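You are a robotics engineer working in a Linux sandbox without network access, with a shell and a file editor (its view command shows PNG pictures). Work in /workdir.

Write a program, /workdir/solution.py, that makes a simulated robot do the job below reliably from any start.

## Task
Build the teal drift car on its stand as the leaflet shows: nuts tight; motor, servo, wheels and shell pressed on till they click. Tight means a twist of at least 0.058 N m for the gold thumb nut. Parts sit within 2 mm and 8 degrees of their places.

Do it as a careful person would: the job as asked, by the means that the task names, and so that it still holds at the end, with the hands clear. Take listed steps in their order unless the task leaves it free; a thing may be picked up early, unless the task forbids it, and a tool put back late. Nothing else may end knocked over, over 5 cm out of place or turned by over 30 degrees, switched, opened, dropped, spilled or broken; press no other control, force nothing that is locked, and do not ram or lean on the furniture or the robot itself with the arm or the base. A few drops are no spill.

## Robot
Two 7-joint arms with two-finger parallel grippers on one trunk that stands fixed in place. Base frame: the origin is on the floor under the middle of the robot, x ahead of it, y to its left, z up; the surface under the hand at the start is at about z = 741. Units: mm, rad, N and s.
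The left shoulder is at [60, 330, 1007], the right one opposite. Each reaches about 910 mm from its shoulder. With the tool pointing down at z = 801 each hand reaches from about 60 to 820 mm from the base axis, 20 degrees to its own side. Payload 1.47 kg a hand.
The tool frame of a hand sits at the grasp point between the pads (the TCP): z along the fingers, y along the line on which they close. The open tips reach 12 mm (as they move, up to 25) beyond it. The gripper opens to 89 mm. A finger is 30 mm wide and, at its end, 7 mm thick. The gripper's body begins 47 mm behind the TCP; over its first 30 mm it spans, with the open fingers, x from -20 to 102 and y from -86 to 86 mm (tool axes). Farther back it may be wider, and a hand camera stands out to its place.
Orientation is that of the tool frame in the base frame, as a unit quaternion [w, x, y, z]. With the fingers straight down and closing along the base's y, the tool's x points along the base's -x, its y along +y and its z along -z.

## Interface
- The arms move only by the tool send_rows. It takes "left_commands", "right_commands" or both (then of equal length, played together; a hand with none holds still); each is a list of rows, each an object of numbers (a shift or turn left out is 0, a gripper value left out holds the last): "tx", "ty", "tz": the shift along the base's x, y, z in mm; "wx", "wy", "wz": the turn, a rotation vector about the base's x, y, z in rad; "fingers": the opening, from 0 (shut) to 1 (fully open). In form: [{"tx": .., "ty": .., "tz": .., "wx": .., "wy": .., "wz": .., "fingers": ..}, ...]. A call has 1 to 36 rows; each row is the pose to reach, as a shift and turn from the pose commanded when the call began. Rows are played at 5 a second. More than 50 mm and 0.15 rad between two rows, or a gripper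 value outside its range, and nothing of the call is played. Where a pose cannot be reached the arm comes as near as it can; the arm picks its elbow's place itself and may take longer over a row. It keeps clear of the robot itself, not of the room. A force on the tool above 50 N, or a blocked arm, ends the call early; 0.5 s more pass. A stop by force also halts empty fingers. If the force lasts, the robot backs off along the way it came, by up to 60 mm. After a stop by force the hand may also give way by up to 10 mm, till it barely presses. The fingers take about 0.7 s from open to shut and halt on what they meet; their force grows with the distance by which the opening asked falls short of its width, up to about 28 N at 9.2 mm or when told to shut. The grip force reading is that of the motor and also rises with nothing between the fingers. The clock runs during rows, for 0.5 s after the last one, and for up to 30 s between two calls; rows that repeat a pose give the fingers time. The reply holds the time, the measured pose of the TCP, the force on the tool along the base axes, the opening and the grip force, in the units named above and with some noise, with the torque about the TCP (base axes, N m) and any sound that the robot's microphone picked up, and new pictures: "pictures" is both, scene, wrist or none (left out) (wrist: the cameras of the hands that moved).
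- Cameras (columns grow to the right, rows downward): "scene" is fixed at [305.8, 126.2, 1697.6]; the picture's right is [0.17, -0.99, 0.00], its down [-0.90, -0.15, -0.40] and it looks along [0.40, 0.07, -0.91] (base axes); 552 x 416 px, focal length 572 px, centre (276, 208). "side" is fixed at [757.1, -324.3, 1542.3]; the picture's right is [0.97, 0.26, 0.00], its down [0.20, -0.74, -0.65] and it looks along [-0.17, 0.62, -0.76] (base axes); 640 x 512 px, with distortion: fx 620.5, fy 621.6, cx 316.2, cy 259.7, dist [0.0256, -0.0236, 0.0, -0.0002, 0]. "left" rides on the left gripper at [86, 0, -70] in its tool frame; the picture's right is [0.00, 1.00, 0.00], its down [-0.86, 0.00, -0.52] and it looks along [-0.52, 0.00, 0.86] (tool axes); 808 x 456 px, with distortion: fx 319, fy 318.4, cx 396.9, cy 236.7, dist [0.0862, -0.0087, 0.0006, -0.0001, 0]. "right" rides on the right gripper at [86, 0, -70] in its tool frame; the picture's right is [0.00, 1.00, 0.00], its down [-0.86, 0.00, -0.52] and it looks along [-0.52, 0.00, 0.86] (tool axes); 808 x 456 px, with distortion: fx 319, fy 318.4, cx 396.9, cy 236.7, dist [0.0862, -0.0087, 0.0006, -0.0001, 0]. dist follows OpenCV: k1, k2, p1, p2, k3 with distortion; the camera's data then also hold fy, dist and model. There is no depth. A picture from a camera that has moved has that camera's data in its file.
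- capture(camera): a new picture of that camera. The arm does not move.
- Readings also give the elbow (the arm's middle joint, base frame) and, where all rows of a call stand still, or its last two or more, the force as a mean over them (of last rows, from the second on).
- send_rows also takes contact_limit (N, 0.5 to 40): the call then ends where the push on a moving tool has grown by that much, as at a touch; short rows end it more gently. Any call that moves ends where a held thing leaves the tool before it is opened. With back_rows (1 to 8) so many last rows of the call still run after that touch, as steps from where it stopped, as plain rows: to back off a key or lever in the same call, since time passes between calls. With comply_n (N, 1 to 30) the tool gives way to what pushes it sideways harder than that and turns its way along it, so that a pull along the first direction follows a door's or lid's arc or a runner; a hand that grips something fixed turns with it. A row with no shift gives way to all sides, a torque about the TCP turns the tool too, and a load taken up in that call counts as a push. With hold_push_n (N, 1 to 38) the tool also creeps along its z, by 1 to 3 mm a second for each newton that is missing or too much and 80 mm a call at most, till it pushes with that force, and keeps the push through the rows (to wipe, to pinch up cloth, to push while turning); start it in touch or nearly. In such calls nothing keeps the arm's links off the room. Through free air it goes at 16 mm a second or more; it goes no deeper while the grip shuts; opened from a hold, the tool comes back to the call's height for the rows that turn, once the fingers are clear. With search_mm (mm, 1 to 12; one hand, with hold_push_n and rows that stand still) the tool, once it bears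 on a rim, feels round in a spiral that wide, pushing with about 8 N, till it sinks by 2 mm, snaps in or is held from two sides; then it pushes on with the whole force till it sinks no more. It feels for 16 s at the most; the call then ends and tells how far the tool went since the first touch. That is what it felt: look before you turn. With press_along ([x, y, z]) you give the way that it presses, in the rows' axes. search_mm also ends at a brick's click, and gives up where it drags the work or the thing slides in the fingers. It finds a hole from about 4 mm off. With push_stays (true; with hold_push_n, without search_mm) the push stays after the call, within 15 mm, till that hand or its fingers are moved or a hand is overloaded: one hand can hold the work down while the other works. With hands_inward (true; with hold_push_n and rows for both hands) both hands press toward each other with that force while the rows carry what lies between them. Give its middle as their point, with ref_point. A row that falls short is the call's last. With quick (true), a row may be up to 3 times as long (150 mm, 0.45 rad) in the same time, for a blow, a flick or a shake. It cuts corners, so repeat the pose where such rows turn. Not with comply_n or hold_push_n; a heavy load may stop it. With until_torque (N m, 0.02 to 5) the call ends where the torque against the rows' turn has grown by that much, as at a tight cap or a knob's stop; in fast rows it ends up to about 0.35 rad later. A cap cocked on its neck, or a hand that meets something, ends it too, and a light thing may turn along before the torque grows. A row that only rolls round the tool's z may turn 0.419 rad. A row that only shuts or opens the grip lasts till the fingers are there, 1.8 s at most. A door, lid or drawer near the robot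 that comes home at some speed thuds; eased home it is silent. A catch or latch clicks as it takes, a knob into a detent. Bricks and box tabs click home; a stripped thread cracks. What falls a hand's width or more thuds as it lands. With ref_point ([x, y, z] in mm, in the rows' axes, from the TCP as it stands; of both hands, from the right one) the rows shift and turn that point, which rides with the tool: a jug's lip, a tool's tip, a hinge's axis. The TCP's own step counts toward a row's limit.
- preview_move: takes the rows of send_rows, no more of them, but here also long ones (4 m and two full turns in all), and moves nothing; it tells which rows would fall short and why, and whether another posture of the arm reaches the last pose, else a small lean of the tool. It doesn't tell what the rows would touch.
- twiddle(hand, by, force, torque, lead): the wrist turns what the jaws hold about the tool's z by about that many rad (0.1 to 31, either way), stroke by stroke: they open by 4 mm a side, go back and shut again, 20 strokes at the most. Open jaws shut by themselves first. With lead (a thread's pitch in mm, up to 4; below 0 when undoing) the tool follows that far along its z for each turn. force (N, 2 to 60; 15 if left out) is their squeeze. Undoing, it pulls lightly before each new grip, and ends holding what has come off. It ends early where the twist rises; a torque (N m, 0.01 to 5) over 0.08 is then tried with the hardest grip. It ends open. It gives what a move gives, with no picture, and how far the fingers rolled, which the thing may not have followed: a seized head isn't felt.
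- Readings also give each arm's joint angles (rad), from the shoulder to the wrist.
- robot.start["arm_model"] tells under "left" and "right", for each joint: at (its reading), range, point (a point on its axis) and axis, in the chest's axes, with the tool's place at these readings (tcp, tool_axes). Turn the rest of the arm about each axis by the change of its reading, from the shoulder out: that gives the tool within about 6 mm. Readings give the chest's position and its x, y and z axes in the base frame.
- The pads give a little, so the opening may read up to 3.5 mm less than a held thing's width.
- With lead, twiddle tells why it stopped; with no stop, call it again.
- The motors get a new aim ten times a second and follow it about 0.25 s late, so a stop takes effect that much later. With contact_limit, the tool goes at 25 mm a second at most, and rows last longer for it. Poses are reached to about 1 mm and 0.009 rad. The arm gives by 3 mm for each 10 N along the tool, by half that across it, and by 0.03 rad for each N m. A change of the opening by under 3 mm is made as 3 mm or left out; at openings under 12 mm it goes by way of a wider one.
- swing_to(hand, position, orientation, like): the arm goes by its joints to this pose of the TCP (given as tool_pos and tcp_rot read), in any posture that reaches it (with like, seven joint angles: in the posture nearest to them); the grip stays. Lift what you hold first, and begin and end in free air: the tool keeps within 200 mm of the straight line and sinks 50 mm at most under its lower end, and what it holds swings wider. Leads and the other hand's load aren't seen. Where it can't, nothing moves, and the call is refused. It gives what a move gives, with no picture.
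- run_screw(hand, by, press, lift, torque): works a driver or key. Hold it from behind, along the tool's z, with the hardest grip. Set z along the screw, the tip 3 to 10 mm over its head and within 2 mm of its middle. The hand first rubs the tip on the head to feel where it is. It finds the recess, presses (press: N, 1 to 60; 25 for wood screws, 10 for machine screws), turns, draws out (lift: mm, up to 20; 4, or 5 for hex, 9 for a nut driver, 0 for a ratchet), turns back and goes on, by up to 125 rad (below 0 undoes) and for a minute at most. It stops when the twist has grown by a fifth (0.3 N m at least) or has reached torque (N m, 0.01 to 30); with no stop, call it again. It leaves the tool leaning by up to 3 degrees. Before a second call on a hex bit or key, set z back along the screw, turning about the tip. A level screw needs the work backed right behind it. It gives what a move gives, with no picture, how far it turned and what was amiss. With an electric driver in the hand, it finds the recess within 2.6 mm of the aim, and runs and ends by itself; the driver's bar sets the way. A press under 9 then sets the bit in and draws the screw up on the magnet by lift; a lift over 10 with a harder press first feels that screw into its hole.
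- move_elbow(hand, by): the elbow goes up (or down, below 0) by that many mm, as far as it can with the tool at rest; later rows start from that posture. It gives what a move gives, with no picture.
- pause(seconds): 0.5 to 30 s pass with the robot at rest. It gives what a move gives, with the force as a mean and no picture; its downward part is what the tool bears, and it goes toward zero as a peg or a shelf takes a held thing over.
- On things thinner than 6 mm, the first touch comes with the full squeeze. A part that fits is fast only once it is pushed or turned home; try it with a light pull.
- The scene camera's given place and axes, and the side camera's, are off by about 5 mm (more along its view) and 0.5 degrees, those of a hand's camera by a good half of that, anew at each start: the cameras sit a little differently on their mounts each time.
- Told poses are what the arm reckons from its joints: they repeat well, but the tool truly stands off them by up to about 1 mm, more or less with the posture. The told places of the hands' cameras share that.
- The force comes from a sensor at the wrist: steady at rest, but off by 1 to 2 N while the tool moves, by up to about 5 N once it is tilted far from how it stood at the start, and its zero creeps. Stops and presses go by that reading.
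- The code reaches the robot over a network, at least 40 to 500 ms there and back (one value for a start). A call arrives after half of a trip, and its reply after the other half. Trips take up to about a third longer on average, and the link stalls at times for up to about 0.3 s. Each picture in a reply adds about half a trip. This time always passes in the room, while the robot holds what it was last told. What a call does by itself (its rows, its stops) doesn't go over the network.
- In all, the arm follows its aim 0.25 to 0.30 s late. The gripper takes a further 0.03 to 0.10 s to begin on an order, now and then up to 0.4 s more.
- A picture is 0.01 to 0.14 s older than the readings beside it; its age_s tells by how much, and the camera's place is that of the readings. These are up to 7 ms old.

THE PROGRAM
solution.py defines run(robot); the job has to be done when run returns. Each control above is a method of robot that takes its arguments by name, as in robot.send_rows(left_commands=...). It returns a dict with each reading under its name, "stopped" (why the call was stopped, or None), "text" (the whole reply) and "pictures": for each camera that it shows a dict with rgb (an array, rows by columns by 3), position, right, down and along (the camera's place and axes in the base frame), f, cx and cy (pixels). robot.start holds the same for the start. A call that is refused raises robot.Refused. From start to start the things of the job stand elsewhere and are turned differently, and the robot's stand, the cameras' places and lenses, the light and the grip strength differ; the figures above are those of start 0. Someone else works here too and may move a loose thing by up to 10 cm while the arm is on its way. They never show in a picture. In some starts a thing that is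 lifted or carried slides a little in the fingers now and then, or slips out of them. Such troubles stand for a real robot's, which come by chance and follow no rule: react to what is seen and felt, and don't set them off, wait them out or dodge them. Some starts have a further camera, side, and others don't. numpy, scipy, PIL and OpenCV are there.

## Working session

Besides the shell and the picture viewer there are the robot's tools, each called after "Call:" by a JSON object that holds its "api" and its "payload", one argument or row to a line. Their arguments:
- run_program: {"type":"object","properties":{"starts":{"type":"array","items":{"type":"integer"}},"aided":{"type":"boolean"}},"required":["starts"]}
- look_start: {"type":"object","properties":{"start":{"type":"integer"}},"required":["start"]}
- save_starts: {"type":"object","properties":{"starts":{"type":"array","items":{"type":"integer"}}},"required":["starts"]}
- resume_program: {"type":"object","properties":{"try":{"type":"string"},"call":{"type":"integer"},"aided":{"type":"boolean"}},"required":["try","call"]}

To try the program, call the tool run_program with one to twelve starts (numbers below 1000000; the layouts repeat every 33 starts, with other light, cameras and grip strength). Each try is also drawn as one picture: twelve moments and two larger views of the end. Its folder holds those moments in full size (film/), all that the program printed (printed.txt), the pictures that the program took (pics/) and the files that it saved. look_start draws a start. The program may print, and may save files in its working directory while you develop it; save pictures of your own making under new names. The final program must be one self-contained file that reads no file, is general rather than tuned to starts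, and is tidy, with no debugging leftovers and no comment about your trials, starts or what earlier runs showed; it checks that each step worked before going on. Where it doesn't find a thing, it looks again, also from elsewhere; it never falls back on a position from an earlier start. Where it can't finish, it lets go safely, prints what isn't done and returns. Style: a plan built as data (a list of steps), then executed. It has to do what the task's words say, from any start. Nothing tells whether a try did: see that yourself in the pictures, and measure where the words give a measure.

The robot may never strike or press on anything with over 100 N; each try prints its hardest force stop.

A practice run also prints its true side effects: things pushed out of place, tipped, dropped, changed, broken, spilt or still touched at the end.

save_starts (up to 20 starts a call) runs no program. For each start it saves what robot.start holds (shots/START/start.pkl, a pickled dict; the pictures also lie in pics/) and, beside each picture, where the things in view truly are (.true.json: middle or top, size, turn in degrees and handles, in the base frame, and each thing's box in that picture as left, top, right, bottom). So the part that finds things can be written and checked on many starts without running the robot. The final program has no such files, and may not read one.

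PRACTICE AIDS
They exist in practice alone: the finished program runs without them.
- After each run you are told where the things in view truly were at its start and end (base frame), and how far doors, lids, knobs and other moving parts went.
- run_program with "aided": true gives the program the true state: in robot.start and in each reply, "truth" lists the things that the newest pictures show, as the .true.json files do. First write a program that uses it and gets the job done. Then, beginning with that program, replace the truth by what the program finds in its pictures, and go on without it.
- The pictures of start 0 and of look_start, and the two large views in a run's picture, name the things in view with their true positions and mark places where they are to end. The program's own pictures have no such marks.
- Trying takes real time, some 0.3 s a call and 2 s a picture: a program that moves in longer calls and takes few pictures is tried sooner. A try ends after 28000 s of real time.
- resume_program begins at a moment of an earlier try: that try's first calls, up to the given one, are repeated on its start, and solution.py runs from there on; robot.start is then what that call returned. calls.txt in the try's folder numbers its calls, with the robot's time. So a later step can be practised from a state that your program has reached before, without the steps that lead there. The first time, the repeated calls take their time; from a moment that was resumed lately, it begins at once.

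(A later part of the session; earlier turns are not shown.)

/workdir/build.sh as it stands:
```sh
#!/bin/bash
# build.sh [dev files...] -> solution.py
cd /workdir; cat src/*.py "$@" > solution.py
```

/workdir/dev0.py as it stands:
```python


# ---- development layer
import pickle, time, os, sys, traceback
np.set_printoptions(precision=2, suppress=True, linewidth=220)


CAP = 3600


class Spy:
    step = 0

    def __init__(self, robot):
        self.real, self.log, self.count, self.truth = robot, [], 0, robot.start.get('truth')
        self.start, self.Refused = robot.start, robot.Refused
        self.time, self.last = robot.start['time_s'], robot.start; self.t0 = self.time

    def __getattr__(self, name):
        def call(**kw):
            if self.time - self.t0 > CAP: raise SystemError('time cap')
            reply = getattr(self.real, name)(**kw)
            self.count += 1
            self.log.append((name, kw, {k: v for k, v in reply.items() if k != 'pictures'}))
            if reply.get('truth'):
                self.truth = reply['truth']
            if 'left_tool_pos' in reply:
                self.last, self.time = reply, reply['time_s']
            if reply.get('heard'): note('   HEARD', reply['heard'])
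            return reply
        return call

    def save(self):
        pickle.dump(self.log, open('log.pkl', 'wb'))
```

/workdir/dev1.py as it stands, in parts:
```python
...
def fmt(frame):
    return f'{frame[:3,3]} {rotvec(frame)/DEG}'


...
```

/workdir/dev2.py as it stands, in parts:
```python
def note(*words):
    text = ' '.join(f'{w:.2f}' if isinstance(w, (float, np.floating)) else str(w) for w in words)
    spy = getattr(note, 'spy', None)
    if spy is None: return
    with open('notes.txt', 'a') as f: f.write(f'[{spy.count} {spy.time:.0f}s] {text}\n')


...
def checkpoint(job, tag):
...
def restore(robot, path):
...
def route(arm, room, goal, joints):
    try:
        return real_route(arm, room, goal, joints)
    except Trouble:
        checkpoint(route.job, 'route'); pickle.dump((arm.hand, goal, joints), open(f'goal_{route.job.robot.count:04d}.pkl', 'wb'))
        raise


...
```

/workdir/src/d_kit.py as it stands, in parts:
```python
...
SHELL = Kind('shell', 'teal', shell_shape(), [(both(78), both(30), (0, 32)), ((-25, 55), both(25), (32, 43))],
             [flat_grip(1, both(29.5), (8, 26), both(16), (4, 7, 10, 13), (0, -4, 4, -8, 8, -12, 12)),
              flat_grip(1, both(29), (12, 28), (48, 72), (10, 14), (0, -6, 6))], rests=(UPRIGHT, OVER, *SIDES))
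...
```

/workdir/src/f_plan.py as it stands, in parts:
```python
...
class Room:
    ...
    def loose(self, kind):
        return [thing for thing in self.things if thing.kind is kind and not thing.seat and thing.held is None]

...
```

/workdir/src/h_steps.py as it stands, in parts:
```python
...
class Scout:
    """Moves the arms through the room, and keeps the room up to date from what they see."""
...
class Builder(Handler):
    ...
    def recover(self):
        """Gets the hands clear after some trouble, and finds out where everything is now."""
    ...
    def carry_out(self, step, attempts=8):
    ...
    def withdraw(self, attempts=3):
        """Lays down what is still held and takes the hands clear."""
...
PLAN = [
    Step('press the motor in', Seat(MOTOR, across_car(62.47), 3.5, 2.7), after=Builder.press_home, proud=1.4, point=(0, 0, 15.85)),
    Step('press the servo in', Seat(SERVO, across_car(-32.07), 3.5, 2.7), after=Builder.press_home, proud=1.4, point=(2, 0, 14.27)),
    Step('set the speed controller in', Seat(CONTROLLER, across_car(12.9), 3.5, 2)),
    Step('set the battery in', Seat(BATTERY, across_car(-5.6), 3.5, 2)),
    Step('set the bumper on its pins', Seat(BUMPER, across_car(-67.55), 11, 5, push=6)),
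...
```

```bash
cd /workdir && cat src/f_plan.py
```

```text
# ---------------------------------------------------------------- the workplace

FINGERS_DOWN = np.diag([1.0, -1, -1])
TABLE_LEVEL, NEAR_EDGE = 742, 300
HOVER = 45
PAD_SETBACK = 1.2
MOST_FALL = 14
SHOVE = 35
PINCH = 2  # how far the finger tips aim into the mat to pinch up something thin


@dataclass(eq=False)
class Thing:
    """Something that was seen, and what it rests in. While a hand has it by a grip, `held` is its pose in the
    tool's frame; once it is on the car, `seat` tells where."""
    kind: Kind
    frame: np.ndarray
    views: list = field(default_factory=list)
    support: 'Thing' = None
    grip: Grip = None
    held: np.ndarray = None
    seat: 'Seat' = None

    @property
    def middle(self):
        return apply(self.frame, self.kind.middle)

    def rest(self):
        """The way in which it lies on the table."""
        ups = (self.frame @ self.kind.turns())[:, 2, :3]
        return max(self.kind.rests, key=lambda rest: (ups @ rest[2, :3]).max() - rest[2, 3])

    def better_rests(self):
        """The ways to lie that are nearer to the kind's first and best one."""
        best = self.kind.rests[0][2, :3]
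        return [rest for rest in self.kind.rests if (rest - self.rest())[2, :3] @ best > 0.5]

    def boxes(self):
        return Boxes(self.kind.spans, self.frame)


class Room:
    """The stand with what is round it, the things on the table, and the tool's poses in which the fingers missed."""
    MAT = ((-165, 185), both(340))
    STAND_HEIGHT = 55

    def __init__(self, car):
        self.car, self.level, self.things, self.missed = car, car[2, 3] - self.STAND_HEIGHT, [], []

    def furniture(self, pinch=0):
        """The table, the wall, the leaflets that lean back behind the mat, and the next workplace."""
        corner = pose((*self.car[:2, 3], self.level))
        flat = [(both(900), both(1500), (-100, -pinch)), (both(900), (355, 500), (0, 1200)),
                ((-180, 205), (-1500, -412), (0, 50)), ((85, 160), (-480, -412), (0, 175))]
        leaning = [((0, 150), span, (0, 350)) for span in (both(190), (-900, -470))]
        return Boxes(flat, corner) + Boxes(leaning, corner @ pose((205, 0, -2), Y * 38 * DEG))

    def standing(self, without=None):
        """The car and the other things."""
        others = [thing.boxes() for thing in self.things if thing is not without and thing.held is None]
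        return sum(others, Boxes(CHASSIS.spans, self.car))

    def obstacles(self, without=None):
        return self.furniture(self.pinch(without) if without else 0) + self.standing(without)

    def pinch(self, thing):
        return (PINCH + self.level - self.surface(thing.middle)) * (thing.middle[2] < self.level + 2.2)

    def screens(self, *without):
        """What may stand between a camera and the thing looked at."""
        return [(CHASSIS.shape, self.car)] + [(thing.kind.shape, thing.frame) for thing in self.things
                                              if thing not in without and thing.held is None]

    def count(self, kind):
        return sum(thing.kind is kind for thing in self.things)

    def loose(self, kind):
        return [thing for thing in self.things if thing.kind is kind and not thing.seat and thing.held is None]

    def holds(self, place):
        """Whether a place is on this workplace's part of the table."""
        x, y = (place - self.car[:3, 3])[:2]
        return -395 < y < 355 and NEAR_EDGE < place[0] and x < 215

    def ways_out(self, thing):
        """How a thing may swerve as it is lifted: not at all, or away from the car where it lies close to that."""
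        x, y, z = thing.middle - self.car[:3, 3]
        away = np.array([x - np.clip(x, -45, 45), y, 0])
        room_left = np.linalg.norm(away) - thing.kind.size / 2
        return [0 * away] + [slope * unit(away) for slope, near in ((1.5, 55), (5, 20)) if room_left < near and z < 0]

    def mat_margin(self, place):
        """How far inside the mat's edge a place is."""
        return min(min(at - low, high - at) for at, (low, high) in zip(place - self.car[:3, 3], self.MAT))

    def surface(self, place):
        return self.level - 2 * (self.mat_margin(place) < 0)


# ---------------------------------------------------------------- grasps and ways

@dataclass
class Stance:
    """An arm at a thing: the thing's pose, the tool's pose in the thing's frame, the tool's path from there
    to where it hovers, and the posture at that hover."""
    arm: Arm
    frame: np.ndarray
    grasp: np.ndarray
    path: np.ndarray
    joints: np.ndarray
    cost: float
    thing: Thing = None
    grip: Grip = None
    opening: float = WIDEST
    settles: bool = False


def grasps(kind, grip, pitches, offsets, slides=(0,)):
    """Tool poses on a grip, in the part's frame, and what each costs for the part of the faces that it misses.

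    The tool is pitched about the grip's axis and offset along its own x, at places slid along the faces' length.
    """
    across, length = np.eye(3)[grip.axis], np.ptp(grip.face, axis=0)
    offset, depth = (np.ravel(values) for values in np.meshgrid(offsets, grip.depths))
    poses, costs = [], []
    for side, pitch, slide in itertools.product((1, -1) if kind.spins == 1 else (1,), pitches, slides):
        along = rot(across * pitch * DEG) @ -Z
        axes = np.array([np.cross(side * across, along), side * across, along]).T
        middle = grip.face.mean(0) + slide * np.eye(3)[length.argmax()]
        face = (grip.face - middle) @ axes
        sideways, deep = 15 - abs(face[:, 0] - offset[:, None]), depth[:, None] - PAD_SETBACK - face[:, 2]
        share = np.mean(np.clip(np.minimum(sideways, deep) + 0.5, 0, 1) * np.clip((sideways + deep - 1) / 2, 0, 1), 1)
        for k in np.flatnonzero(((share > 0.3) | (share * grip.area > 45)) & (abs(slide) < length.max() / 2)):
            poses.append(pose(middle + axes @ [offset[k], 0, depth[k] - tip_depth(grip.width)], axes))
            costs.append(3 * (1 - share[k]) + 0.05 * (abs(offset[k]) + abs(slide)))
    return np.array(poses), np.array(costs)


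def hand_costs(obstacles, spans, passed, least):
    """What it costs to bring the hand through each row of poses: infinite where it has less room than `least`."""
    gaps = np.full(len(passed), 4.0)
    for k in range(passed.shape[1]):
        index = np.flatnonzero(gaps > least)
        gaps[index] = np.minimum(gaps[index], obstacles.clearance(spans, passed[index, k], 4))
    return np.where(gaps > least, 1.6 * ((4 - gaps) / 3.5) ** 3, np.inf)


def sight_costs(obstacles, tools, targets):
    """What it costs that something stands between the hand's camera and what it is to look at."""
    eyes = (tools @ CAMERA)[:, :3, 3]
    points = targets[:, None] + np.linspace(0.2, 0.8, 9)[:, None] * (eyes - targets)[:, None]
    return 1.5 * np.clip(1 - obstacles.distance(points).min((1, 2)) / 12, 0, 1)


def arm_costs(arm, room, tools, hovers):
    """What it costs the arm to be at each tool pose and its hover, and its posture at the hover."""
    costs, postures, furniture = np.full(len(tools), np.inf), np.zeros((len(tools), 7)), room.furniture()
    in_reach = np.ones(len(tools), bool)
    for swivel in (0, -0.4, 0.4, -0.8, 0.8, -1.2):
        index = np.flatnonzero(in_reach & (costs > abs(swivel) + 0.2))
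        if not len(index):
            break
        down, there = arm.model.solve(tools[index], arm.model.seeds(tools[index], swivel))
        up, above = arm.model.solve(hovers[index], down, 6)
        gap = np.minimum(arm.model.gaps(down, furniture), arm.model.gaps(up, furniture)).min(1)
        bend = np.minimum(down[:, 3], up[:, 3])
        cost = (abs(swivel) + np.clip(1 - (gap - 14) / 10, 0, 1) + 4 * np.maximum(abs(down[:, 6]) - 2.7, 0)
                + 3 * np.maximum(0.85 - bend, 0))
        better = there & above & (gap > 14) & (cost < costs[index])
        costs[index[better]], postures[index[better]], in_reach[index] = cost[better], up[better], bend > STRAIGHT
    return costs, postures


def stances(arm, room, thing, frames, grasp_poses, costs, spans, way=None, aside=(0, 0, 0), window=0.5, least=0.3):
    """The stances for a thing at one of these poses and in one of these grasps, down to `window` behind the best.

    `way` holds the shifts by which the thing leaves a seat. Without it the thing is on the table, and leaves
    upward, then back along the tool and `aside`.
    """
    if not len(grasp_poses):
        return []
    tools = (frames[None] @ grasp_poses[:, None]).reshape(-1, 4, 4)
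    tilt = np.arccos(np.clip(-tools[:, 2, 2], -1, 1))
    totals = np.broadcast_to(costs.reshape(len(grasp_poses), -1), (len(grasp_poses), len(frames))).ravel()
    totals = totals + np.where(tilt < 95 * DEG, 1.2 * tilt + 1.5 * tilt ** 2, np.inf)
    for off in (inv(missed) @ tools for missed in room.missed if way is None):
        totals += 2 * (np.linalg.norm(off[:, :3, 3], axis=1) < 20) * (off[:, [0, 1, 2], [0, 1, 2]].min(1) > 0.93)
    order, obstacles, found = np.argsort(totals)[:np.isfinite(totals).sum()], room.obstacles(thing), []
    for index in np.split(order, range(300, len(order), 300)):
        if not len(index) or totals[index[0]] > min([stance.cost for stance in found], default=np.inf) + window:
            break
        passed, carried = (np.repeat(at[:, None], 4 if way is None else len(way) + 1, 1)
                           for at in (tools[index], frames[index % len(frames)]))
        back = unit(Z * 0.3 + aside - tools[index, None, :3, 2])
        for poses in (passed, carried):
            poses[:, 1:, :3, 3] += Z * 12 + back * [[0], [16], [HOVER - 12]] if way is None else way
        totals[index] += hand_costs(obstacles, spans, passed, least + 0.5 * (way is None))
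        if way is None:
            totals[index] += hand_costs(obstacles, thing.kind.spans, carried[:, 2:], 0.5)
        index, passed = index[np.isfinite(totals[index])], passed[np.isfinite(totals[index])]
        extra, postures = arm_costs(arm, room, passed[:, 0], passed[:, -1])
        if way is None:
            extra += sight_costs(obstacles, passed[:, 1], frames[index % len(frames), :3] @ [*thing.kind.middle, 1])
        found += [Stance(arm, frames[k % len(frames)], grasp_poses[k // len(frames)], path, joints, totals[k] + more)
                  for k, path, joints, more in zip(index, passed, postures, extra) if np.isfinite(more)]
    return sorted(found, key=lambda stance: stance.cost)


def cheapest_grasps(found):
    """The different grasps among these stances, each with its least cost."""
    best = {}
    for stance in found:
        best.setdefault(stance.grasp.tobytes(), stance)
    return np.array([s.grasp for s in best.values()]).reshape(-1, 4, 4), np.array([s.cost for s in best.values()])


def route(arm, room, goal, joints):
    """Poses and postures to swing through so that the arm, the hand and its load keep clear."""
    obstacles, furniture = room.obstacles(), room.furniture()
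    spans = hand_spans(min(arm.width, arm.opening), max(arm.width, arm.opening))

    def gaps(tools):
        gap = obstacles.clearance(spans, tools)
        return np.minimum(gap, obstacles.clearance(arm.load.kind.spans, tools @ arm.load.held)) if arm.load else gap

    def raised(frame, posture):
        inward = unit((arm.model.shoulder - frame[:3, 3]) * [1, 1, 0])
        frames = [shifted(frame, up * Z + back * inward) for up, back in ((25, 0), (55, 0), (40, 15), (120, 30))]
        high = pose((480, 0.55 * arm.model.shoulder[1], room.level + 250), frame[:3, :3])
        frames = np.array(frames + [high, pose(high[:3, 3], FINGERS_DOWN)])
        postures, there = arm.model.solve(frames, np.vstack([[posture] * 5, arm.model.seeds(frames[5:], 0)]), 25)
        return list(zip(frames[there], postures[there]))

    def risk(start, stop):
        """Zero where the swing has all the room wanted, which is less near the two ends of the way."""
        postures = np.linspace(start, stop, 30)
        tools = arm.model.forward(postures)[0]
        if not (arm.model.gaps(postures, furniture) > link_gaps).all():
            return np.inf
        wanted = (end_gaps - 2 + 0.3 * np.linalg.norm(tools[:, None, :3, 3] - ends[:, :3, 3], axis=2)).min(1)
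        room_left = gaps(tools)
        if (room_left < min(end_gaps.min() - 2, 1.5)).any():
            return np.inf
        return max((np.minimum(wanted, 16) - room_left).max(), 0)

    nodes = [(arm.tool, arm.joints), (goal, joints)]
    ends, end_postures = (np.array(column) for column in zip(*nodes))
    end_gaps, link_gaps = gaps(ends), np.minimum(arm.model.gaps(end_postures, furniture).min(0) - 4, 10)
    nodes += raised(*nodes[0]) + raised(*nodes[1])
    queue, done = [(0, [0], True)], set()
    while queue:
        length, path, checked = heapq.heappop(queue)
        here = path[-1]
        if here in done or np.isinf(length):
            continue
        if not checked:
            heapq.heappush(queue, (length + risk(nodes[path[-2]][1], nodes[here][1]), path, True))
            continue
        if here == 1:
            return [nodes[k] for k in path[1:]]
        done.add(here)
        for k in set(range(len(nodes))) - done:
            rise = abs(nodes[k][0][2, 3] - nodes[here][0][2, 3])
            cost = 0.4 + abs(nodes[k][1] - nodes[here][1]).max() + rise / 100
            heapq.heappush(queue, (length + cost, path + [k], False))
    raise NoWay('no clear way for the arm')


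@dataclass(eq=False)
class Seat:
    """Where a part goes, in the car's frame. The part first meets it `entry` mm out, and has found its way in
    once it is less than `caught` mm out; the fingers bring it to `short` mm out. Then the grasps to consider,
    and the force to feel the way in with."""
    kind: Kind
    frame: np.ndarray
    entry: float
    caught: float
    short: float = 0
    out: np.ndarray = field(default_factory=lambda: Z)
    grips: int = 1
    pitches: tuple = tuple(range(-50, 51, 10))
    offsets: tuple = (0, -3, 3, -6, 6, -9, 9)
    push: float = 5

    def way(self, car):
        """The shifts by which the part comes off, the last one to where it hovers."""
        clear = self.out * (self.entry + 2.5)
        lift = Z * (22 if self.out[2] else 34)
        return np.array([clear / 2, clear, clear + lift / 2, clear + lift]) @ car[:3, :3].T


def seat_stances(arm, room, thing, seat, grasp_poses, costs, width, window=0.5, least=0.3):
    frames = room.car @ shifted(seat.frame, seat.out * seat.short) @ thing.kind.turns()
    return stances(arm, room, thing, frames, grasp_poses, costs, hand_spans(width, width + 5), seat.way(room.car),
                   window=window, least=least)


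def press_stances(arm, room, thing, point):
    """The ways to bring the shut fingers to a point of a seated thing, best first: their tips from above, or their
    edge from the side."""
    out, up = thing.frame[:3, 2], thing.frame[2, :3]
    if out[2] > 0.5:
        choices = np.array(list(itertools.product((0, -8, 8, -16, 16), range(0, 360, 15), (0, -3, 3, -6, 6))))
        poses = [pose(point, rot(X * tilt * DEG) @ rot(Z * yaw * DEG) @ FINGERS_DOWN) @ pose((offset, 0, 0.5 - tip_depth(0)))
                 for tilt, yaw, offset in choices]
        costs, lifts = abs(choices) @ (1 / 12, 0, 1 / 12), (0, 6, 19)
    else:
        poses = [pose(turn=Z * tilt * DEG) @ pose(point + 15 * Z + (tip_depth(0) - 10) * up,
                                                  orthonormal(np.array([side, np.cross(side, up), -up]).T))
                 for side in (Z, -Z) for tilt in range(-30, 31, 10)]
        costs, lifts = np.zeros(len(poses)), (0, 18, 36)
    return stances(arm, room, thing, thing.frame[None], np.array(poses), costs, hand_spans(0, 0), 6 * out + np.outer(lifts, Z))


def screw_stances(arm, room, nut, seat):
    """The ways to turn a nut on its seat, best first, each with how far the hand may roll to either side."""
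    grip, rolls, found = replace(NUT.grips[0], depths=(4.5,)), np.arange(-15, 16) / 10, []
    opening, obstacles = grip.width + 8, room.obstacles(nut)
    for stance in seat_stances(arm, room, nut, seat, *grasps(NUT, grip, (0,), (0,)), grip.width, 2):
        tools = np.array([stance.path[0] @ pose(turn=Z * roll) for roll in rolls])
        wrist = stance.joints[6] + rolls * np.sign(arm.model.axes[6] @ arm.model.tool[:3, 2])
        blocked = ((obstacles.clearance(hand_spans(grip.width, opening), tools) < 0.5) | (abs(rolls) > 1.45)
                   | (abs(wrist) > arm.model.limits[6, 1] - 0.15))
        found.append((replace(stance, opening=opening),
                      rolls[blocked & (rolls < 0)].max() + 0.1, rolls[blocked & (rolls > 0)].min() - 0.1))
    return sorted(found, key=lambda way: 0.2 * way[0].cost - np.log(max(way[2] - way[1], 0.01)))


def take_stances(arm, room, thing, grip, grasp_poses, costs, window=0.5):
    """The ways to take a thing where it lies by one of these grasps, best first."""
    leans = np.array(grip.leans) * DEG
    pivot = pose(Z * (tip_depth(grip.width) - np.mean(grip.depths)))
    rolls = np.array([pivot @ pose(turn=X * lean) @ inv(pivot) for lean in leans])
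    grasp_poses, costs = (grasp_poses[:, None] @ rolls).reshape(-1, 4, 4), (costs[:, None] + 8 * abs(leans)).ravel()
    across, found = thing.frame[:3, grip.axis] * (thing.kind is SHELL), []
    asides = [aside - across * (across @ aside) for aside in room.ways_out(thing)]
    for (spare, penalty), aside in itertools.product(((12, 0), (6, 0.7)), asides):
        opening = min(grip.width + spare, WIDEST)
        options = stances(arm, room, thing, thing.frame @ thing.kind.turns(), grasp_poses,
                          costs + penalty + 0.3 * aside.any(), hand_spans(grip.width, opening), aside=aside, window=window)
        found += [replace(stance, thing=thing, grip=grip, opening=opening) for stance in options
                  if not aside.any() or thing.boxes().clearance(pad_spans(opening, opening), stance.path[2:]).min() > 0]
    return sorted(found, key=lambda stance: stance.cost)


def direct_takes(arm, room, things, seat):
    """The ways to take one of these things so that it can go straight on the seat, best first."""
    found = []
    for grip in seat.kind.grips[:seat.grips]:
        options = seat_stances(arm, room, things[0], seat, *grasps(seat.kind, grip, seat.pitches, seat.offsets),
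                               grip.width, 2.5)
        for thing in things if options else ():
            found += take_stances(arm, room, thing, grip, *cheapest_grasps(options))
    return sorted(found, key=lambda stance: stance.cost)


def free_spots(room, thing, shoulder):
    """Places in front of the stand with much room round them and within easy reach of that shoulder, best first."""
    spots = np.array([(x, y, 0) for x in range(430, 700, 15) for y in range(-260, 190, 15)], float)
    spots += [0, room.car[1, 3], room.level + 25]
    size = np.linalg.norm(np.ptp(thing.kind.shape.corners, axis=0)[:2]) / 2
    gaps = room.standing(thing).distance(spots).min(1) - size
    margins = np.array([room.mat_margin(spot) for spot in spots])
    costs = (np.maximum(70 - gaps, 0) / 15 + 0.7 * (margins < 0) + 3 * (abs(margins) < 0.6 * size + 6)
             + np.linalg.norm((spots - thing.middle)[:, :2], axis=1) / 400
             + np.maximum(np.linalg.norm((spots - shoulder)[:, :2], axis=1) - 660, 0) / 10)
    chosen = []
    for k in np.argsort(costs):
        if gaps[k] > 10 and all(np.linalg.norm(spots[k] - spot) > 60 for spot, _ in chosen):
            chosen.append((spots[k], costs[k]))
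    return [(np.array([*spot[:2], room.surface(spot)]), cost) for spot, cost in chosen[:6]]


def laid(kind, rest, place, yaw):
    """The pose of a thing that lies in that way with its middle over the place."""
    turn = rot(Z * yaw) @ rest[:3, :3]
    return pose(place - (turn @ kind.middle) * [1, 1, 0] + Z * (rest[2, 3] - (kind.shape.corners @ turn[2]).min()), turn)


def laid_flat(room, thing):
    """The pose next to a thing's in which it lies flat on the table."""
    rest, frames = thing.rest(), thing.frame @ thing.kind.turns()
    turn = frames[np.argmax(frames[:, 2, :3] @ rest[2, :3]), :3, :3] @ rest[:3, :3].T
    return laid(thing.kind, rest, np.array([*thing.middle[:2], room.surface(thing.middle)]), heading(turn[:, 0]))


def tipping_angle(kind, rest, axis):
    """How far a thing that lies in that way may lean about one of its axes and still settle back."""
    frame = laid(kind, rest, 0 * Z, 0)
    corners = apply(frame, kind.shape.corners)
    foot = corners[corners[:, 2] < 0.3] @ np.cross(Z, frame[:3, axis])
    return np.arctan2(abs(foot).max(), apply(frame, kind.middle)[2])


def lay_stances(arm, room, thing, rest, grip, grasp_poses, costs, shoulder):
    """The best ways to lay a thing down in that way, with room round it and handy for that shoulder.

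    Where the hand would meet the table first, it lets go with the thing leaning or a little short. A shell on its
    roof is laid with its tail away from the wall, to be taken by that.
    """
    kind, spans, spots = thing.kind, hand_spans(grip.width, grip.width + 8), free_spots(room, thing, shoulder)
    table, releases, found = Boxes([(both(500), both(500), (-99, 0))]), [], []
    for lean in (0, -0.4, 0.4, -0.75, 0.75):
        leaning = rest @ pose(turn=np.eye(3)[grip.axis] * lean * tipping_angle(kind, rest, grip.axis))
        falls = 2 * np.ceil(np.maximum(1 - table.clearance(spans, laid(kind, leaning, 0 * Z, 0) @ grasp_poses), 0) / 2)
        releases += [(2.5 * bool(lean or fall) + 1.5 * abs(lean) + 0.25 * fall, leaning, fall, falls == fall)
                     for fall in np.unique(falls[falls <= MOST_FALL])]
    for penalty, leaning, fall, chosen in sorted(releases, key=lambda release: release[0]) if spots else ():
        if found and found[0].cost < penalty + costs[chosen].min() + 1:
            continue
        frames = np.array([laid(kind, leaning, place + fall * Z, yaw * DEG) for place, _ in spots for yaw in range(0, 360, 30)])
        extra = np.repeat([cost for _, cost in spots], 12) + [0.25 * kind.apart(thing.frame, at)[1] for at in frames]
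        extra += 1.5 * (1 + frames[:, 1, 0]) * (kind is SHELL and rest is OVER)
        options = stances(arm, room, thing, frames, grasp_poses[chosen], costs[chosen, None] + extra + penalty, spans, window=0)
        found = sorted(found + [replace(stance, settles=penalty > 0) for stance in options[:1]], key=lambda stance: stance.cost)
    return found


def relocation(arms, room, thing, rest, thorough):
    """The best stances to take a thing where it lies and to lay it in that way where the first arm has it handy."""
    least, best = np.inf, None
    pitches, offsets = (range(-180, 180, 5), range(-14, 15, 2)) if thorough else (range(-180, 180, 10), range(-10, 11, 5))
    for arm, grip in itertools.product(arms, thing.kind.grips):
        penalty = 1.5 * (arm is not arms[0]) + 0.1 * abs(grip.face[:, 0].mean())
        if penalty + 1.5 < least and abs(rest[2, grip.axis]) < 0.5:
            poses, costs = grasps(thing.kind, grip, pitches, offsets, (0, -15, 15))
            lean = 0 if rest is thing.rest() else 0.75 * tipping_angle(thing.kind, rest, grip.axis)
            tilts = np.maximum(np.arccos(np.clip(-poses[:, :3, 2] @ rest[2, :3], -1, 1)) - lean, 0)
            upward = ((tilts < (80 if lean else 70 if thorough else 60) * DEG)
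                      & (Boxes(thing.kind.spans).clearance(GRIPPER_BODY, poses) > 0))
            takes = take_stances(arm, room, thing, grip, poses[upward], costs[upward] + penalty, 4 if lean else 0.8)
            lays = lay_stances(arm, room, thing, rest, grip, *cheapest_grasps(takes), arms[0].model.shoulder)
            if lays and lays[0].cost < least:
                least, best = lays[0].cost, (next(t for t in takes if np.allclose(t.grasp, lays[0].grasp)), lays[0])
    return best


def shove_stances(arm, room, thing, frame, poses, costs, travel):
    """The best stance in which a shove ends that went that far along the frame's y, if there is one."""
    way = np.array([up * Z - share * travel * frame[:3, 1] for share, up in ((0.3, 0), (0.6, 0), (1, 0), (1, 20), (1, HOVER))])
    options = stances(arm, room, thing, frame[None], poses, costs + 1.5 * (arm.hand == 'right'), hand_spans(0, 0), way,
                      window=0, least=1)
    return [replace(stance, thing=thing) for stance in options[:1]]


def shoves(arms, room, thing):
    """The ways to shove a thing to where it has more room, with the back of the shut fingers, best first."""
    corners, obstacles, found = apply(thing.frame, thing.kind.shape.corners), room.obstacles(thing), []
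    standing = room.standing(thing)
    for yaw in range(0, 360, 20):
        frame = pose(thing.middle, Z * yaw * DEG)
        along, local = frame[:3, 1], apply(inv(frame), corners)
        passed = np.array([shifted(thing.frame, 2 * Z + along * by) for by in np.linspace(0, SHOVE, 6)])
        gaps = obstacles.clearance(thing.kind.spans, passed)
        if gaps.min() < min(gaps[0], 1) - 1.5 or not room.holds(thing.middle + 2 * SHOVE * along):
            continue
        xs, ys, zs = zip(local.min(0), local.max(0))
        poses, costs = grasps(thing.kind, flat_grip(1, [ys[0] + SHOVE - 6.5] * 2, zs, xs), range(-60, 61, 15), range(-15, 16, 5))
        edge = pose(Y * (ys[0] + SHOVE))
        poses = np.vstack([edge @ pose(turn=X * lean * DEG) @ inv(edge) @ poses @ pose(turn=Z * roll)
                           for lean in (0, -15, 15, -30, 30) for roll in (0, np.pi)])
        behind = thing.boxes().clearance(pad_spans(0, 0), pose(-along * (SHOVE + 7)) @ frame @ poses, 2) > 1
        poses, costs = poses[behind], np.tile(costs, 10)[behind]
        costs += 0.1 * (SHOVE - standing.clearance(thing.kind.spans, passed[-1:], SHOVE)) + along[0]
        found += [stance for arm in arms for stance in shove_stances(arm, room, thing, frame, poses, costs, SHOVE + 7)]
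    return sorted(found, key=lambda stance: stance.cost)


def topples(arms, room, thing):
    """The ways to tip a tall thing from its side over on to its top, by a shove at its upper edge, best first."""
    edge = apply(thing.frame, Y * np.sign(thing.frame[2, 1]) * thing.kind.grips[0].span[1])
    frame = pose(edge, Z * (heading(thing.frame[:3, 2]) - np.pi / 2))
    poses = np.array([pose((0, SHOVE, -13), rot(Y * pitch * DEG) @ rot(X * lean * DEG) @ rot(Z * roll) @ FINGERS_DOWN)
                      @ pose(-Z * tip_depth(0)) for pitch in (0, -20, 20) for lean in (0, -20, 20) for roll in (0, np.pi)])
    found = [stance for arm in arms for stance in shove_stances(arm, room, thing, frame, poses, np.zeros(len(poses)), SHOVE + 25)]
    return sorted(found, key=lambda stance: stance.cost)


def frees(arms, room, shove):
    """Whether a thing could be taken after that shove."""
    thing, before = shove.thing, shove.thing.frame
    thing.frame = shifted(before, SHOVE * shove.frame[:3, 1])
    thing.frame = laid_flat(room, thing)
    way = relocation(arms, room, thing, thing.rest(), False)
    thing.frame = before
    return bool(way)


def viewpoints(arm, room, place, size):
    """Poses and postures from which the hand's camera sees a place aslant and from all round, and what they cost."""
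    leans = [rot(Y * pitch * DEG) @ rot(X * roll * DEG) for pitch in (-40, -20, 0, 20, 40) for roll in (-25, 0, 25)]
    tools = np.array([pose(place, rot(Z * yaw * DEG) @ lean @ FINGERS_DOWN) @ pose((x, 0, -size / 2 - z))
                      for yaw in range(0, 360, 30) for lean in leans for x, z in ((0, 35), (25, 35), (0, 75))])
    obstacles = room.obstacles()
    tools = tools[(obstacles.clearance(hand_spans(WIDEST, WIDEST), tools) > 12) & (unit((tools @ CAMERA)[:, :3, 3] - place)[:, 2] > 0.45)]
    rays = (tools @ CAMERA)[:, :3, 3] - place
    costs, postures = arm_costs(arm, room, tools, tools)
    costs += (3 * sight_costs(obstacles, tools, np.tile(place, (len(tools), 1))) + np.linalg.norm(rays, axis=1) / 50
              + 6 * abs(unit(rays)[:, 2] - 0.7) + 2 * (1 + tools[:, 2, 2]))
    chosen, total = [], 0
    for _ in range(4):
        total += costs.min(initial=np.inf)
        if np.isfinite(total):
            chosen.append(costs.argmin())
            costs = costs + 12 * np.maximum(unit(rays) @ unit(rays[chosen[-1]]) - 0.4, 0)
    return total, [(tools[k], postures[k]) for k in sorted(chosen, key=lambda k: postures[k, 6])]
```

```bash
cd /workdir && grep -n -A14 "== press the shell" runs/032_start190/notes.txt | cut -c1-220; sed -n 515,532p runs/032_start190/calls.txt | cut -c1-200; ls runs/032_start190/*.pkl | tail -8; cat dev1.py
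```

```text
315:[489 1094s] == press the shell on
316-[489 1094s]  relocating to [475.   -34.2  740.33] [ 0.  0. 60.] 5.43 None
317-[496 1115s] calibrated right [-2.5   1.02 -8.08  0.53  0.06  0.76] 743.16 430 3
318-[496 1115s]  take shell right at [779.12 -44.43 762.58] cost 3.3 axis 1 off -0 depth 7.0 tilt 20 open +12
319-[500 1120s]   shows 0.70
320-[500 1120s]   options [np.float64(0.71), np.float64(0.36)]
321-[500 1120s]   hover [ 0.46  0.36  0.27 -0.   -0.53 -0.09]
322-[502 1123s]   near [1.78 0.33 0.01 0.01 0.02 1.87] 0.44
323-[502 1123s]   shows 0.68
324-[503 1126s]   down [ 0.14 -0.29 -0.15  0.23 -0.01 -0.49] [0.1 0.2 0.3] None
325-[511 1137s]   held [-0.12 -2.02 -1.51] [-0.49  0.02 -0.53] 0.67 55.40
326-[513 1142s]   laid [-0.83  0.1  -1.52 -0.02  0.07 -0.07] [0.2 0.2 0.8] stop
327-[516 1150s]  take shell left at [475.04 -33.92 760.33] cost 0.1 axis 1 off -0 depth 10.0 tilt 0 open +12
328-[519 1155s]   shows 0.39
329-[519 1155s]   options [np.float64(0.45), np.float64(0.06)]
515 1145.7 s send_rows
516 1150.0 s swing_to
517 1151.9 s send_rows
518 1155.1 s swing_to
519 1155.4 s capture
520 1157.9 s send_rows
521 1158.2 s capture
522 1160.1 s send_rows
523 1162.0 s send_rows
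524 1164.3 s send_rows
525 1166.0 s swing_to
526 1167.7 s send_rows
527 1170.9 s swing_to
528 1171.2 s capture
529 1173.9 s swing_to
530 1174.2 s capture
531 1176.4 s swing_to
532 1176.7 s capture
runs/032_start190/view257.pkl
runs/032_start190/view258.pkl
runs/032_start190/view259.pkl
runs/032_start190/view260.pkl
runs/032_start190/view261.pkl
runs/032_start190/view262.pkl
runs/032_start190/view263.pkl
runs/032_start190/view264.pkl


def truth_things(T):
    K={'controller':CONTROLLER,'battery':BATTERY,'bumper':BUMPER,'deck':DECK,'motor':MOTOR,'servo':SERVO,'nut':NUT,'rack':RACK,'kit wheel':WHEEL,'shell':SHELL}
    out=[];car=None
    for t in T:
        c=np.array(t['centre'],float); yaw=t['yaw']*DEG; z=t['foot_top_z'][0]
        if 'chassis' in t['name']: car=pose((c[0],c[1],z)); continue
        k=next((v for n,v in K.items() if n in t['name']),None)
        if k is None or k is RACK or 'start' in t['name'] or 'rest' in t['name']: continue
        if k in (DECK,SHELL,RACK): yaw+=np.pi/2
        f=pose((c[0],c[1],z),Z*yaw)
        if k is MOTOR: f=f@pose((-2.2,0,0))
        if k is WHEEL: f=pose(c,rot(Z*yaw)@rot(-X*np.pi/2))
        out.append(Thing(k,f))
        if k is DECK: out.append(Thing(REST,shifted(f,-11.05*Z)))
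    for sg in (1,-1):
        w=[t for t in out if t.kind is WHEEL and t.frame[1,2]*sg>0]
        if len(w)==2: out.append(Thing(RACK,pose((w[0].frame[:3,3]+w[1].frame[:3,3])/2-16*Z,Z*heading(w[0].frame[:3,0]))))
    return car,out


def true_room(s):
    import glob, json
    T=[]
    for f in glob.glob(f'/workdir/shots/{s%33}/pics/*.true.json'):
        for t in json.load(open(f))['things']:
            if not any(u['centre']==t['centre'] for u in T): T.append(t)
    CARS={9:(655,125),17:(655,125),18:(655,175),21:(655,125),22:(655,125),24:(655,125),27:(655,125),31:(655,175)}
    car,th=truth_things(T)
    if car is None: car=pose((*CARS[s%33],797))
    room=Room(car); room.things=th
    return room


def start_number():
    return int(os.getcwd().split('start')[-1].split('_')[0])


def fmt(frame):
    return f'{frame[:3,3]} {rotvec(frame)/DEG}'


def keep(view, tag, **extra):
    keep.n = getattr(keep, 'n', 0) + 1
    pickle.dump(dict(rgb=view.rgb, told=view.told, frame=view.frame, tool=view.tool, focal=view.focal, centre=view.centre, dist=view.dist, tag=tag, **extra), open(f'view{keep.n:03d}.pkl', 'wb'))
```

```bash
cd /workdir && cat src/e_arm.py
```

```text
# ---------------------------------------------------------------- boxes and the robot's own shape

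class Boxes:
    """Oriented boxes, made from (x, y, z) ranges in a frame."""

    def __init__(self, spans=(), frame=np.eye(4)):
        spans = np.array(spans, float).reshape(-1, 3, 2)
        self.centres, self.halves = apply(frame, spans.mean(2)), np.ptp(spans, axis=2) / 2
        self.axes = np.broadcast_to(frame[:3, :3], (len(spans), 3, 3))

    def __add__(self, other):
        total = Boxes()
        for name in ('centres', 'halves', 'axes'):
            setattr(total, name, np.concatenate([getattr(self, name), getattr(other, name)]))
        return total

    def distance(self, points):
        """From each point to each box."""
        x, y, z = (abs(points @ axis.T - (axis * self.centres).sum(1)) - half
                   for axis, half in zip(self.axes.transpose(2, 0, 1), self.halves.T))
        outside = np.sqrt(np.maximum(x, 0) ** 2 + np.maximum(y, 0) ** 2 + np.maximum(z, 0) ** 2)
        return outside + np.minimum(np.maximum(np.maximum(x, y), z), 0)

    def clearance(self, spans, frames, most=20):
        """The least gap to boxes with these ranges in each of the frames, by separating axes."""
        own = Boxes(spans)
        centres = own.centres @ frames[:, :3, :3].transpose(0, 2, 1) + frames[:, None, :3, 3]
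        frame, mine, other = np.nonzero(self.distance(centres) - np.linalg.norm(own.halves, axis=1)[:, None] < most)
        turn = np.tensordot(frames[:, :3, :3], self.axes, (1, 1))[frame, :, other].transpose(1, 2, 0).copy()
        offset = np.einsum('nck,nc->kn', frames[frame, :3, :3], self.centres[other] - centres[frame, mine])
        a, b, size = own.halves.T[:, mine], self.halves.T[:, other], abs(turn)
        gaps = np.maximum(abs(offset) - a - (size * b).sum(1),
                          abs((offset[:, None] * turn).sum(0)) - b - (size * a[:, None]).sum(0)).max(0)
        near, one, two = gaps < most, [1, 2, 0], [2, 0, 1]
        turn, size, offset, a, b = turn[..., near], size[..., near], offset[:, None, near], a[:, None, near], b[:, near]
        edges = (abs(offset[two] * turn[one] - offset[one] * turn[two]) - a[one] * size[two] - a[two] * size[one]
                 - b[one] * size[:, two] - b[two] * size[:, one] - 1e-3) / np.sqrt(np.maximum(1 - size ** 2, 1e-8))
        edges[size > 0.9999] = -np.inf
        least = np.full(len(frames), float(most))
        np.minimum.at(least, frame[near], np.maximum(gaps[near], edges.max((0, 1))))
        return least


WIDEST = 88.8
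STRAIGHT = 0.62
CAMERA = pose((86.3, 0, -69.7), orthonormal(np.array([Y, (-0.856, 0, -0.517), (-0.517, 0, 0.856)]).T))
GRIPPER_BODY = [(both(26), both(53), (-80, -44)), (both(36), both(53), (-160, -80)), ((-59, 0), both(20), (-125, -75)),
                ((0, 80), both(10), (-130, -82)), ((64, 107), both(19), (-102, -59))]
LINKS = [(1, (0, 0, 0), (0, 75, 0), 45), (1, (0, 70, 20), (0, 70, 110), 45), (1, (0, 70, 110), (0, 0, 190), 50),
         (2, (0, 0, 190), (52, 0, 293), 52), (3, (52, 0, 293), (52, 75, 293), 50), (3, (52, 75, 293), (0, 75, 370), 48),
         (3, (0, 75, 370), (-25, 0, 400), 48), (4, (-25, 0, 400), (-25, 0, 480), 45),
         (4, (-25, 0, 480), (-25, 68, 570), 32), (4, (-25, 62, 570), (-25, 62, 645), 36),
         (5, (-25, 0, 635), (-101, 0, 635), 50), (5, (-101, 0, 610), (-101, 0, 730), 42)]


def tip_depth(width):
    """How far the finger tips reach beyond the TCP at that opening."""
    return np.sqrt(55 ** 2 - (width / 2 - 8.93) ** 2) - 29.74


def pad_spans(narrow, wide):
    """The room that the pads take as they move between two openings, in the tool's frame."""
    depths = tip_depth(np.linspace(narrow, wide, 5))
    tip, root, inner, outer = depths.max(), depths.min() - 39, narrow / 2, wide / 2
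    layers = [(15, outer + 6.5, tip - 2.5), (12.5, outer + 6.5, tip), (8.5, outer + 11.5, tip - 7.5)]
    return [(both(x), (s * inner, s * y), (root, z)) for x, y, z in layers for s in (-1, 1)]


def hand_spans(narrow, wide):
    """The same for the whole hand; all but the pads are given some mm to spare."""
    tip = tip_depth(np.linspace(narrow, wide, 5)).max()
    levers = [(both(x), (s * (narrow / 2 - 1), s * (wide / 2 + y)), (-90, tip - z))
              for x, y, z in ((16, 21, 39), (16, 34, 47), (10, 52, 57)) for s in (-1, 1)]
    return pad_spans(narrow, wide) + levers + GRIPPER_BODY


class Kinematics:
    """An arm's joints as screws, taken back to the posture in which all of them read zero."""

    def __init__(self, model, chest):
        self.limits = np.array(model['range'], float)
        self.set_screws(unit(np.array(model['axis'], float)), np.array(model['point'], float) + chest)
        back = self.links(-np.array([model['at']], float))[0]
        self.tool = back[6] @ pose(np.array(model['tcp']) + chest, orthonormal(np.array(model['tool_axes']).T))
        self.set_screws((back[:, :3, :3] @ self.axes[..., None])[..., 0],
                        np.array([apply(frame, point) for frame, point in zip(back, self.points)]))
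        self.shoulder = self.points[1]
        mirror = np.array([1, np.sign(self.shoulder[1]), 1])
        balls = [(link, *(self.shoulder + mirror * point), 1, radius)
                 for link, start, stop, radius in LINKS for point in np.linspace(start, stop, 4)]
        self.balls = np.array(balls)

    def set_screws(self, axes, points):
        self.axes, self.points, self.screws = axes, points, np.zeros((7, 4, 4))
        self.screws[:, :3, :3] = np.cross(np.eye(3), axes[:, None])
        self.screws[:, :3, 3] = np.cross(points, axes)

    def links(self, joints):
        """How each link has moved from the zero posture, for each row of joint angles."""
        angles = joints[..., None, None]
        moves = np.eye(4) + np.sin(angles) * self.screws + (1 - np.cos(angles)) * (self.screws @ self.screws)
        for k in range(1, 7):
            moves[:, k] = moves[:, k - 1] @ moves[:, k]
        return moves

    def forward(self, joints):
        """The tool's poses and Jacobians."""
        links = self.links(joints)
        tools = links[:, 6] @ self.tool
        axes = (links[..., :3, :3] @ self.axes[..., None])[..., 0]
        points = (links[..., :3, :3] @ self.points[..., None])[..., 0] + links[..., :3, 3]
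        return tools, np.concatenate([np.cross(axes, tools[:, None, :3, 3] - points), axes], 2).transpose(0, 2, 1)

    def seeds(self, goals, swivel):
        """Postures to start the search from: elbow up, the tool down and turned like the goal."""
        side, away = self.axes[0, 2], goals[:, :3, 3] - self.shoulder
        joints = np.tile([0, 0.5, swivel, 1.5, 0, 1.1, 0], (len(goals), 1))
        joints[:, 0] = np.sign(side) * heading(away.T) - 0.7 * swivel
        relative = self.forward(joints)[0][:, :3, :3].transpose(0, 2, 1) @ goals[:, :3, :3]
        roll = np.arctan2(relative[:, 1, 0] - relative[:, 0, 1], relative[:, 0, 0] + relative[:, 1, 1])
        joints[:, 6] = roll * np.sign(self.axes[6] @ self.tool[:3, 2])
        return joints

    def solve(self, goals, joints, rounds=12):
        """Postures for the goals that keep the third joint of the given ones, and which of them get there."""
        joints, free = np.array(joints, float), [0, 1, 3, 4, 5, 6]
        for _ in range(rounds):
            tools, slopes = self.forward(joints)
            slopes = slopes[:, :, free] / np.repeat([300, 1], 3)[:, None]
            errors = np.c_[(goals[:, :3, 3] - tools[:, :3, 3]) / 300,
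                           Rotation.from_matrix(goals[:, :3, :3] @ tools[:, :3, :3].transpose(0, 2, 1)).as_rotvec()]
            across, size = slopes.transpose(0, 2, 1), (errors ** 2).sum(1)
            step = np.linalg.solve(across @ slopes + (1e-4 + 0.1 * size[:, None, None]) * np.eye(6),
                                   across @ errors[..., None])[..., 0]
            joints[:, free] += step / np.maximum(1, abs(step).max(1, keepdims=True) / 0.5)
            joints = np.clip(joints, self.limits[:, 0] + 0.1, self.limits[:, 1] - 0.1)
            joints[:, 3] = np.maximum(joints[:, 3], STRAIGHT)
        return joints, size < 1e-6

    def gaps(self, joints, boxes):
        """The gap to the boxes all along the arm's links, for each posture."""
        centres = self.links(joints)[:, self.balls[:, 0].astype(int), :3] @ self.balls[:, 1:5, None]
        return boxes.distance(centres[..., 0]).min(2) - self.balls[:, 5]


# ---------------------------------------------------------------- moving an arm

class Arm:
    """One arm: where it was sent (`aim`), where it is (`tool`), what it holds (`load`), feels and hears.

    The told place of its camera is truer than that of its tool; `bias` carries the one over to the other.
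    """

    def __init__(self, robot, hand):
        self.robot, self.hand = robot, hand
        self.model = Kinematics(robot.start['arm_model'][hand], np.round(robot.start['chest position']))
        self.mount, self.calibrated = np.eye(4), False
        self.zero, self.bias, self.load, self.sounds = np.zeros(3), np.zeros(3), None, []
        self.note(robot.start)
        self.aim, self.opening = self.tool, WIDEST

    def note(self, reply):
        def read(name):
            return np.array(reply[f'{self.hand}_{name}'], float)

        self.tool = pose(read('tool_pos') + self.bias, Rotation.from_quat(np.roll(read('tcp_rot'), -1)).as_matrix())
        self.joints, self.width = read('joint angles'), float(read('gripper_width'))
        self.raw_force, self.torque, self.stopped = read('wrist_force'), read('ft_torque'), reply.get('stopped')
        self.sounds += re.findall('[a-z]+', str(reply.get('heard') or ''))

    def call(self, control, may_stop=False, **arguments):
        try:
            self.note(getattr(self.robot, control)(**arguments))
        except self.robot.Refused as refusal:
            raise NoWay(f'a move was refused ({refusal})') from None
        if self.load and ('left the tool' in (self.stopped or '') or self.width < self.load.grip.width - 7):
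            self.aim, self.load.held, self.load = self.tool, None, None
            raise Mishap('the part slipped out of the fingers')
        if self.stopped and not may_stop:
            self.aim = self.tool
            raise Trouble(self.stopped.split(';')[0])

    @property
    def force(self):
        return self.raw_force - self.zero

    @property
    def clicked(self):
        """Whether a part was heard to click, and not to pop out again."""
        return next((sound != 'pop' for sound in reversed(self.sounds) if sound in ('snap', 'click', 'pop')), False)

    def tare(self):
        self.zero = self.raw_force

    def follow(self, path, openings=(), **limits):
        """Sends the tool through these poses, one a row. Returns whether it got to the end within the limits."""
        rows = [dict(zip(('tx', 'ty', 'tz', 'wx', 'wy', 'wz'), np.r_[
            target[:3, 3] - self.aim[:3, 3], rotvec(target[:3, :3] @ self.aim[:3, :3].T)].tolist())) for target in path]
        for row, opening in zip(rows, openings):
            self.opening = float(np.clip(opening, 0, WIDEST))
            row['fingers'] = self.opening / WIDEST
        self.call('send_rows', bool(limits), **{f'{self.hand}_commands': rows}, **limits)
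        if self.stopped:
            passed = [at for ends in zip([self.aim] + path, path) for at in [ends[0]] + self.line(*ends, 1, 0.01)]
            path = [min(passed, key=lambda at: np.linalg.norm(step_between(at, self.tool)))]
        self.aim = path[-1]
        return not self.stopped

    @staticmethod
    def line(start, stop, speed, turn_step=0.12):
        """The poses of a straight move at that many mm a second."""
        shift, turn = stop[:3, 3] - start[:3, 3], rotvec(stop[:3, :3] @ start[:3, :3].T)
        count = int(np.ceil(max(np.linalg.norm(shift) * 5 / speed, np.linalg.norm(turn) / turn_step, 1)))
        return [pose(start[:3, 3] + shift * k / count, rot(turn * k / count) @ start[:3, :3])
                for k in range(1, count + 1)]

    def move(self, *goals, speed=100, **limits):
        path = [self.aim]
        for goal in goals:
            path += self.line(path[-1], goal, speed)
        path = path[1:] + path[-1:]
        return all(self.follow(path[k:k + 36], **limits) for k in range(0, len(path), 36))

    def grip(self, opening):
        self.follow([self.aim] * 2, [opening] * 2)

    def swing(self, goal, joints):
        quaternion = np.roll(Rotation.from_matrix(goal[:3, :3]).as_quat(), 1)
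        self.call('swing_to', hand=self.hand, position=(goal[:3, 3] - self.bias).tolist(),
                  orientation=quaternion.tolist(), like=joints.tolist())
        self.aim = goal

    def twiddle(self, by, torque, lead):
        """Turns what is between the fingers, and lets go. Returns whether the twist rose to that torque."""
        self.call('twiddle', True, hand=self.hand, by=float(by), torque=torque, lead=lead)
        self.aim, self.opening = self.tool, self.width
        return 'rose to the torque' in (self.stopped or '')

    def lean(self, push, square):
        """Changes the aim so that the tool pushes with that force, and keeps it turned like `square`."""
        change, along = push + self.force, self.tool[:3, 2]
        slopes = self.model.forward(self.joints[None])[1][0]
        give = slopes @ slopes[:3].T @ change / 1e6
        shift = give[:3] + 0.15 * change + 0.1 * along * (along @ change)
        turn = rot(give[3:] + 0.7 * rotvec(square[:3, :3] @ self.tool[:3, :3].T))
        self.move(pose(self.aim[:3, 3] + shift, turn @ self.aim[:3, :3]), speed=15)

    def look(self):
        """A picture from the hand's camera, with the fingers as screens."""
        view = View(self.robot.capture(camera=self.hand)['pictures'][self.hand], self.mount)
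        view.tool = view.told @ inv(CAMERA)
        change = view.tool[:3, 3] - self.tool[:3, 3]
        self.tool, self.aim, self.bias = view.tool, shifted(self.aim, change), self.bias + change
        fingers = [block(*span, 'black') for span in hand_spans(self.width, self.width + 5)[:10]]
        view.screens = [(Shape(fingers, spacing=50), view.tool)]
        return view
```

```bash
cd /workdir && sed -n 329,345p runs/032_start190/notes.txt | cut -c1-250; cp exp.py exp_drop.py; cat > exp.py <<'EOF'


real_stock = Scout.take_stock


def kept_stock(self, views=None):
    real_stock(self, views); route.job = self
    checkpoint(self, f'stock{getattr(keep, "n", 0)}')
    for t in self.room.loose(SHELL): note('  shell', fmt(t.frame), t.middle, t.frame[2, :3])
    note('  TRUE', [d for d in (self.robot.truth or []) if 'shell' in str(d.get('name'))])


def experiment(robot):
    Scout.take_stock = kept_stock
    job, step = restore(robot, '/workdir/runs/032_start190/state_0489_step12.pkl')
    robot.count = 526
    for arm in job.arms:
        arm.aim, arm.opening = arm.tool, arm.width
    job.fallen.add(SHELL); job.recover()
    print('done' if job.carry_out(PLAN[-1], 7) else 'FAILED')
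    job.withdraw()
EOF
./build.sh dev0.py dev1.py dev2.py exp.py; python -c "import solution"
```

```text
[519 1155s]   options [np.float64(0.45), np.float64(0.06)]
[519 1155s]   hover [ 1.47  2.49  3.46  2.97 -2.8  -0.47]
[521 1158s]   near [-0.08  0.95 -0.03 -0.03 -0.03 -1.01] 0.22
[521 1158s]   shows 0.41
[522 1160s]   down [-0.18 -0.02  0.12  0.02  0.04 -0.32] [-0.1 -0.2  0.3] None
[525 1166s] TROUBLE the part slipped out of the fingers
[538 1187s] stock  MISSING ['shell']
[559 1230s]   examined shell [362.08 -64.24 760.29] [344.33 -35.8  761.08] [46.5  14.64 33.47] -0.10
[559 1230s]    suspect 0.23 [370.9  -34.7  758.33]
[567 1274s]   examined shell [370.9  -34.7  758.33] [357.22 -17.86 764.42] [56.51 18.12 32.19] 0.02
[567 1274s] stock  MISSING ['shell']
[567 1274s] TROUBLE no shell is in sight
[580 1319s] stock  MISSING ['shell']
[601 1364s]   examined shell [362.97 -65.2  760.3 ] [345.31 -35.56 757.09] [49.26 14.23 32.01] -0.10
[601 1364s]    suspect 0.21 [381.3  -35.05 758.33]
[609 1404s]   examined shell [381.3  -35.05 758.33] [365.97 -22.05 760.07] [37.13  8.18 32.44] -0.05
[609 1404s] stock  MISSING ['shell']
```

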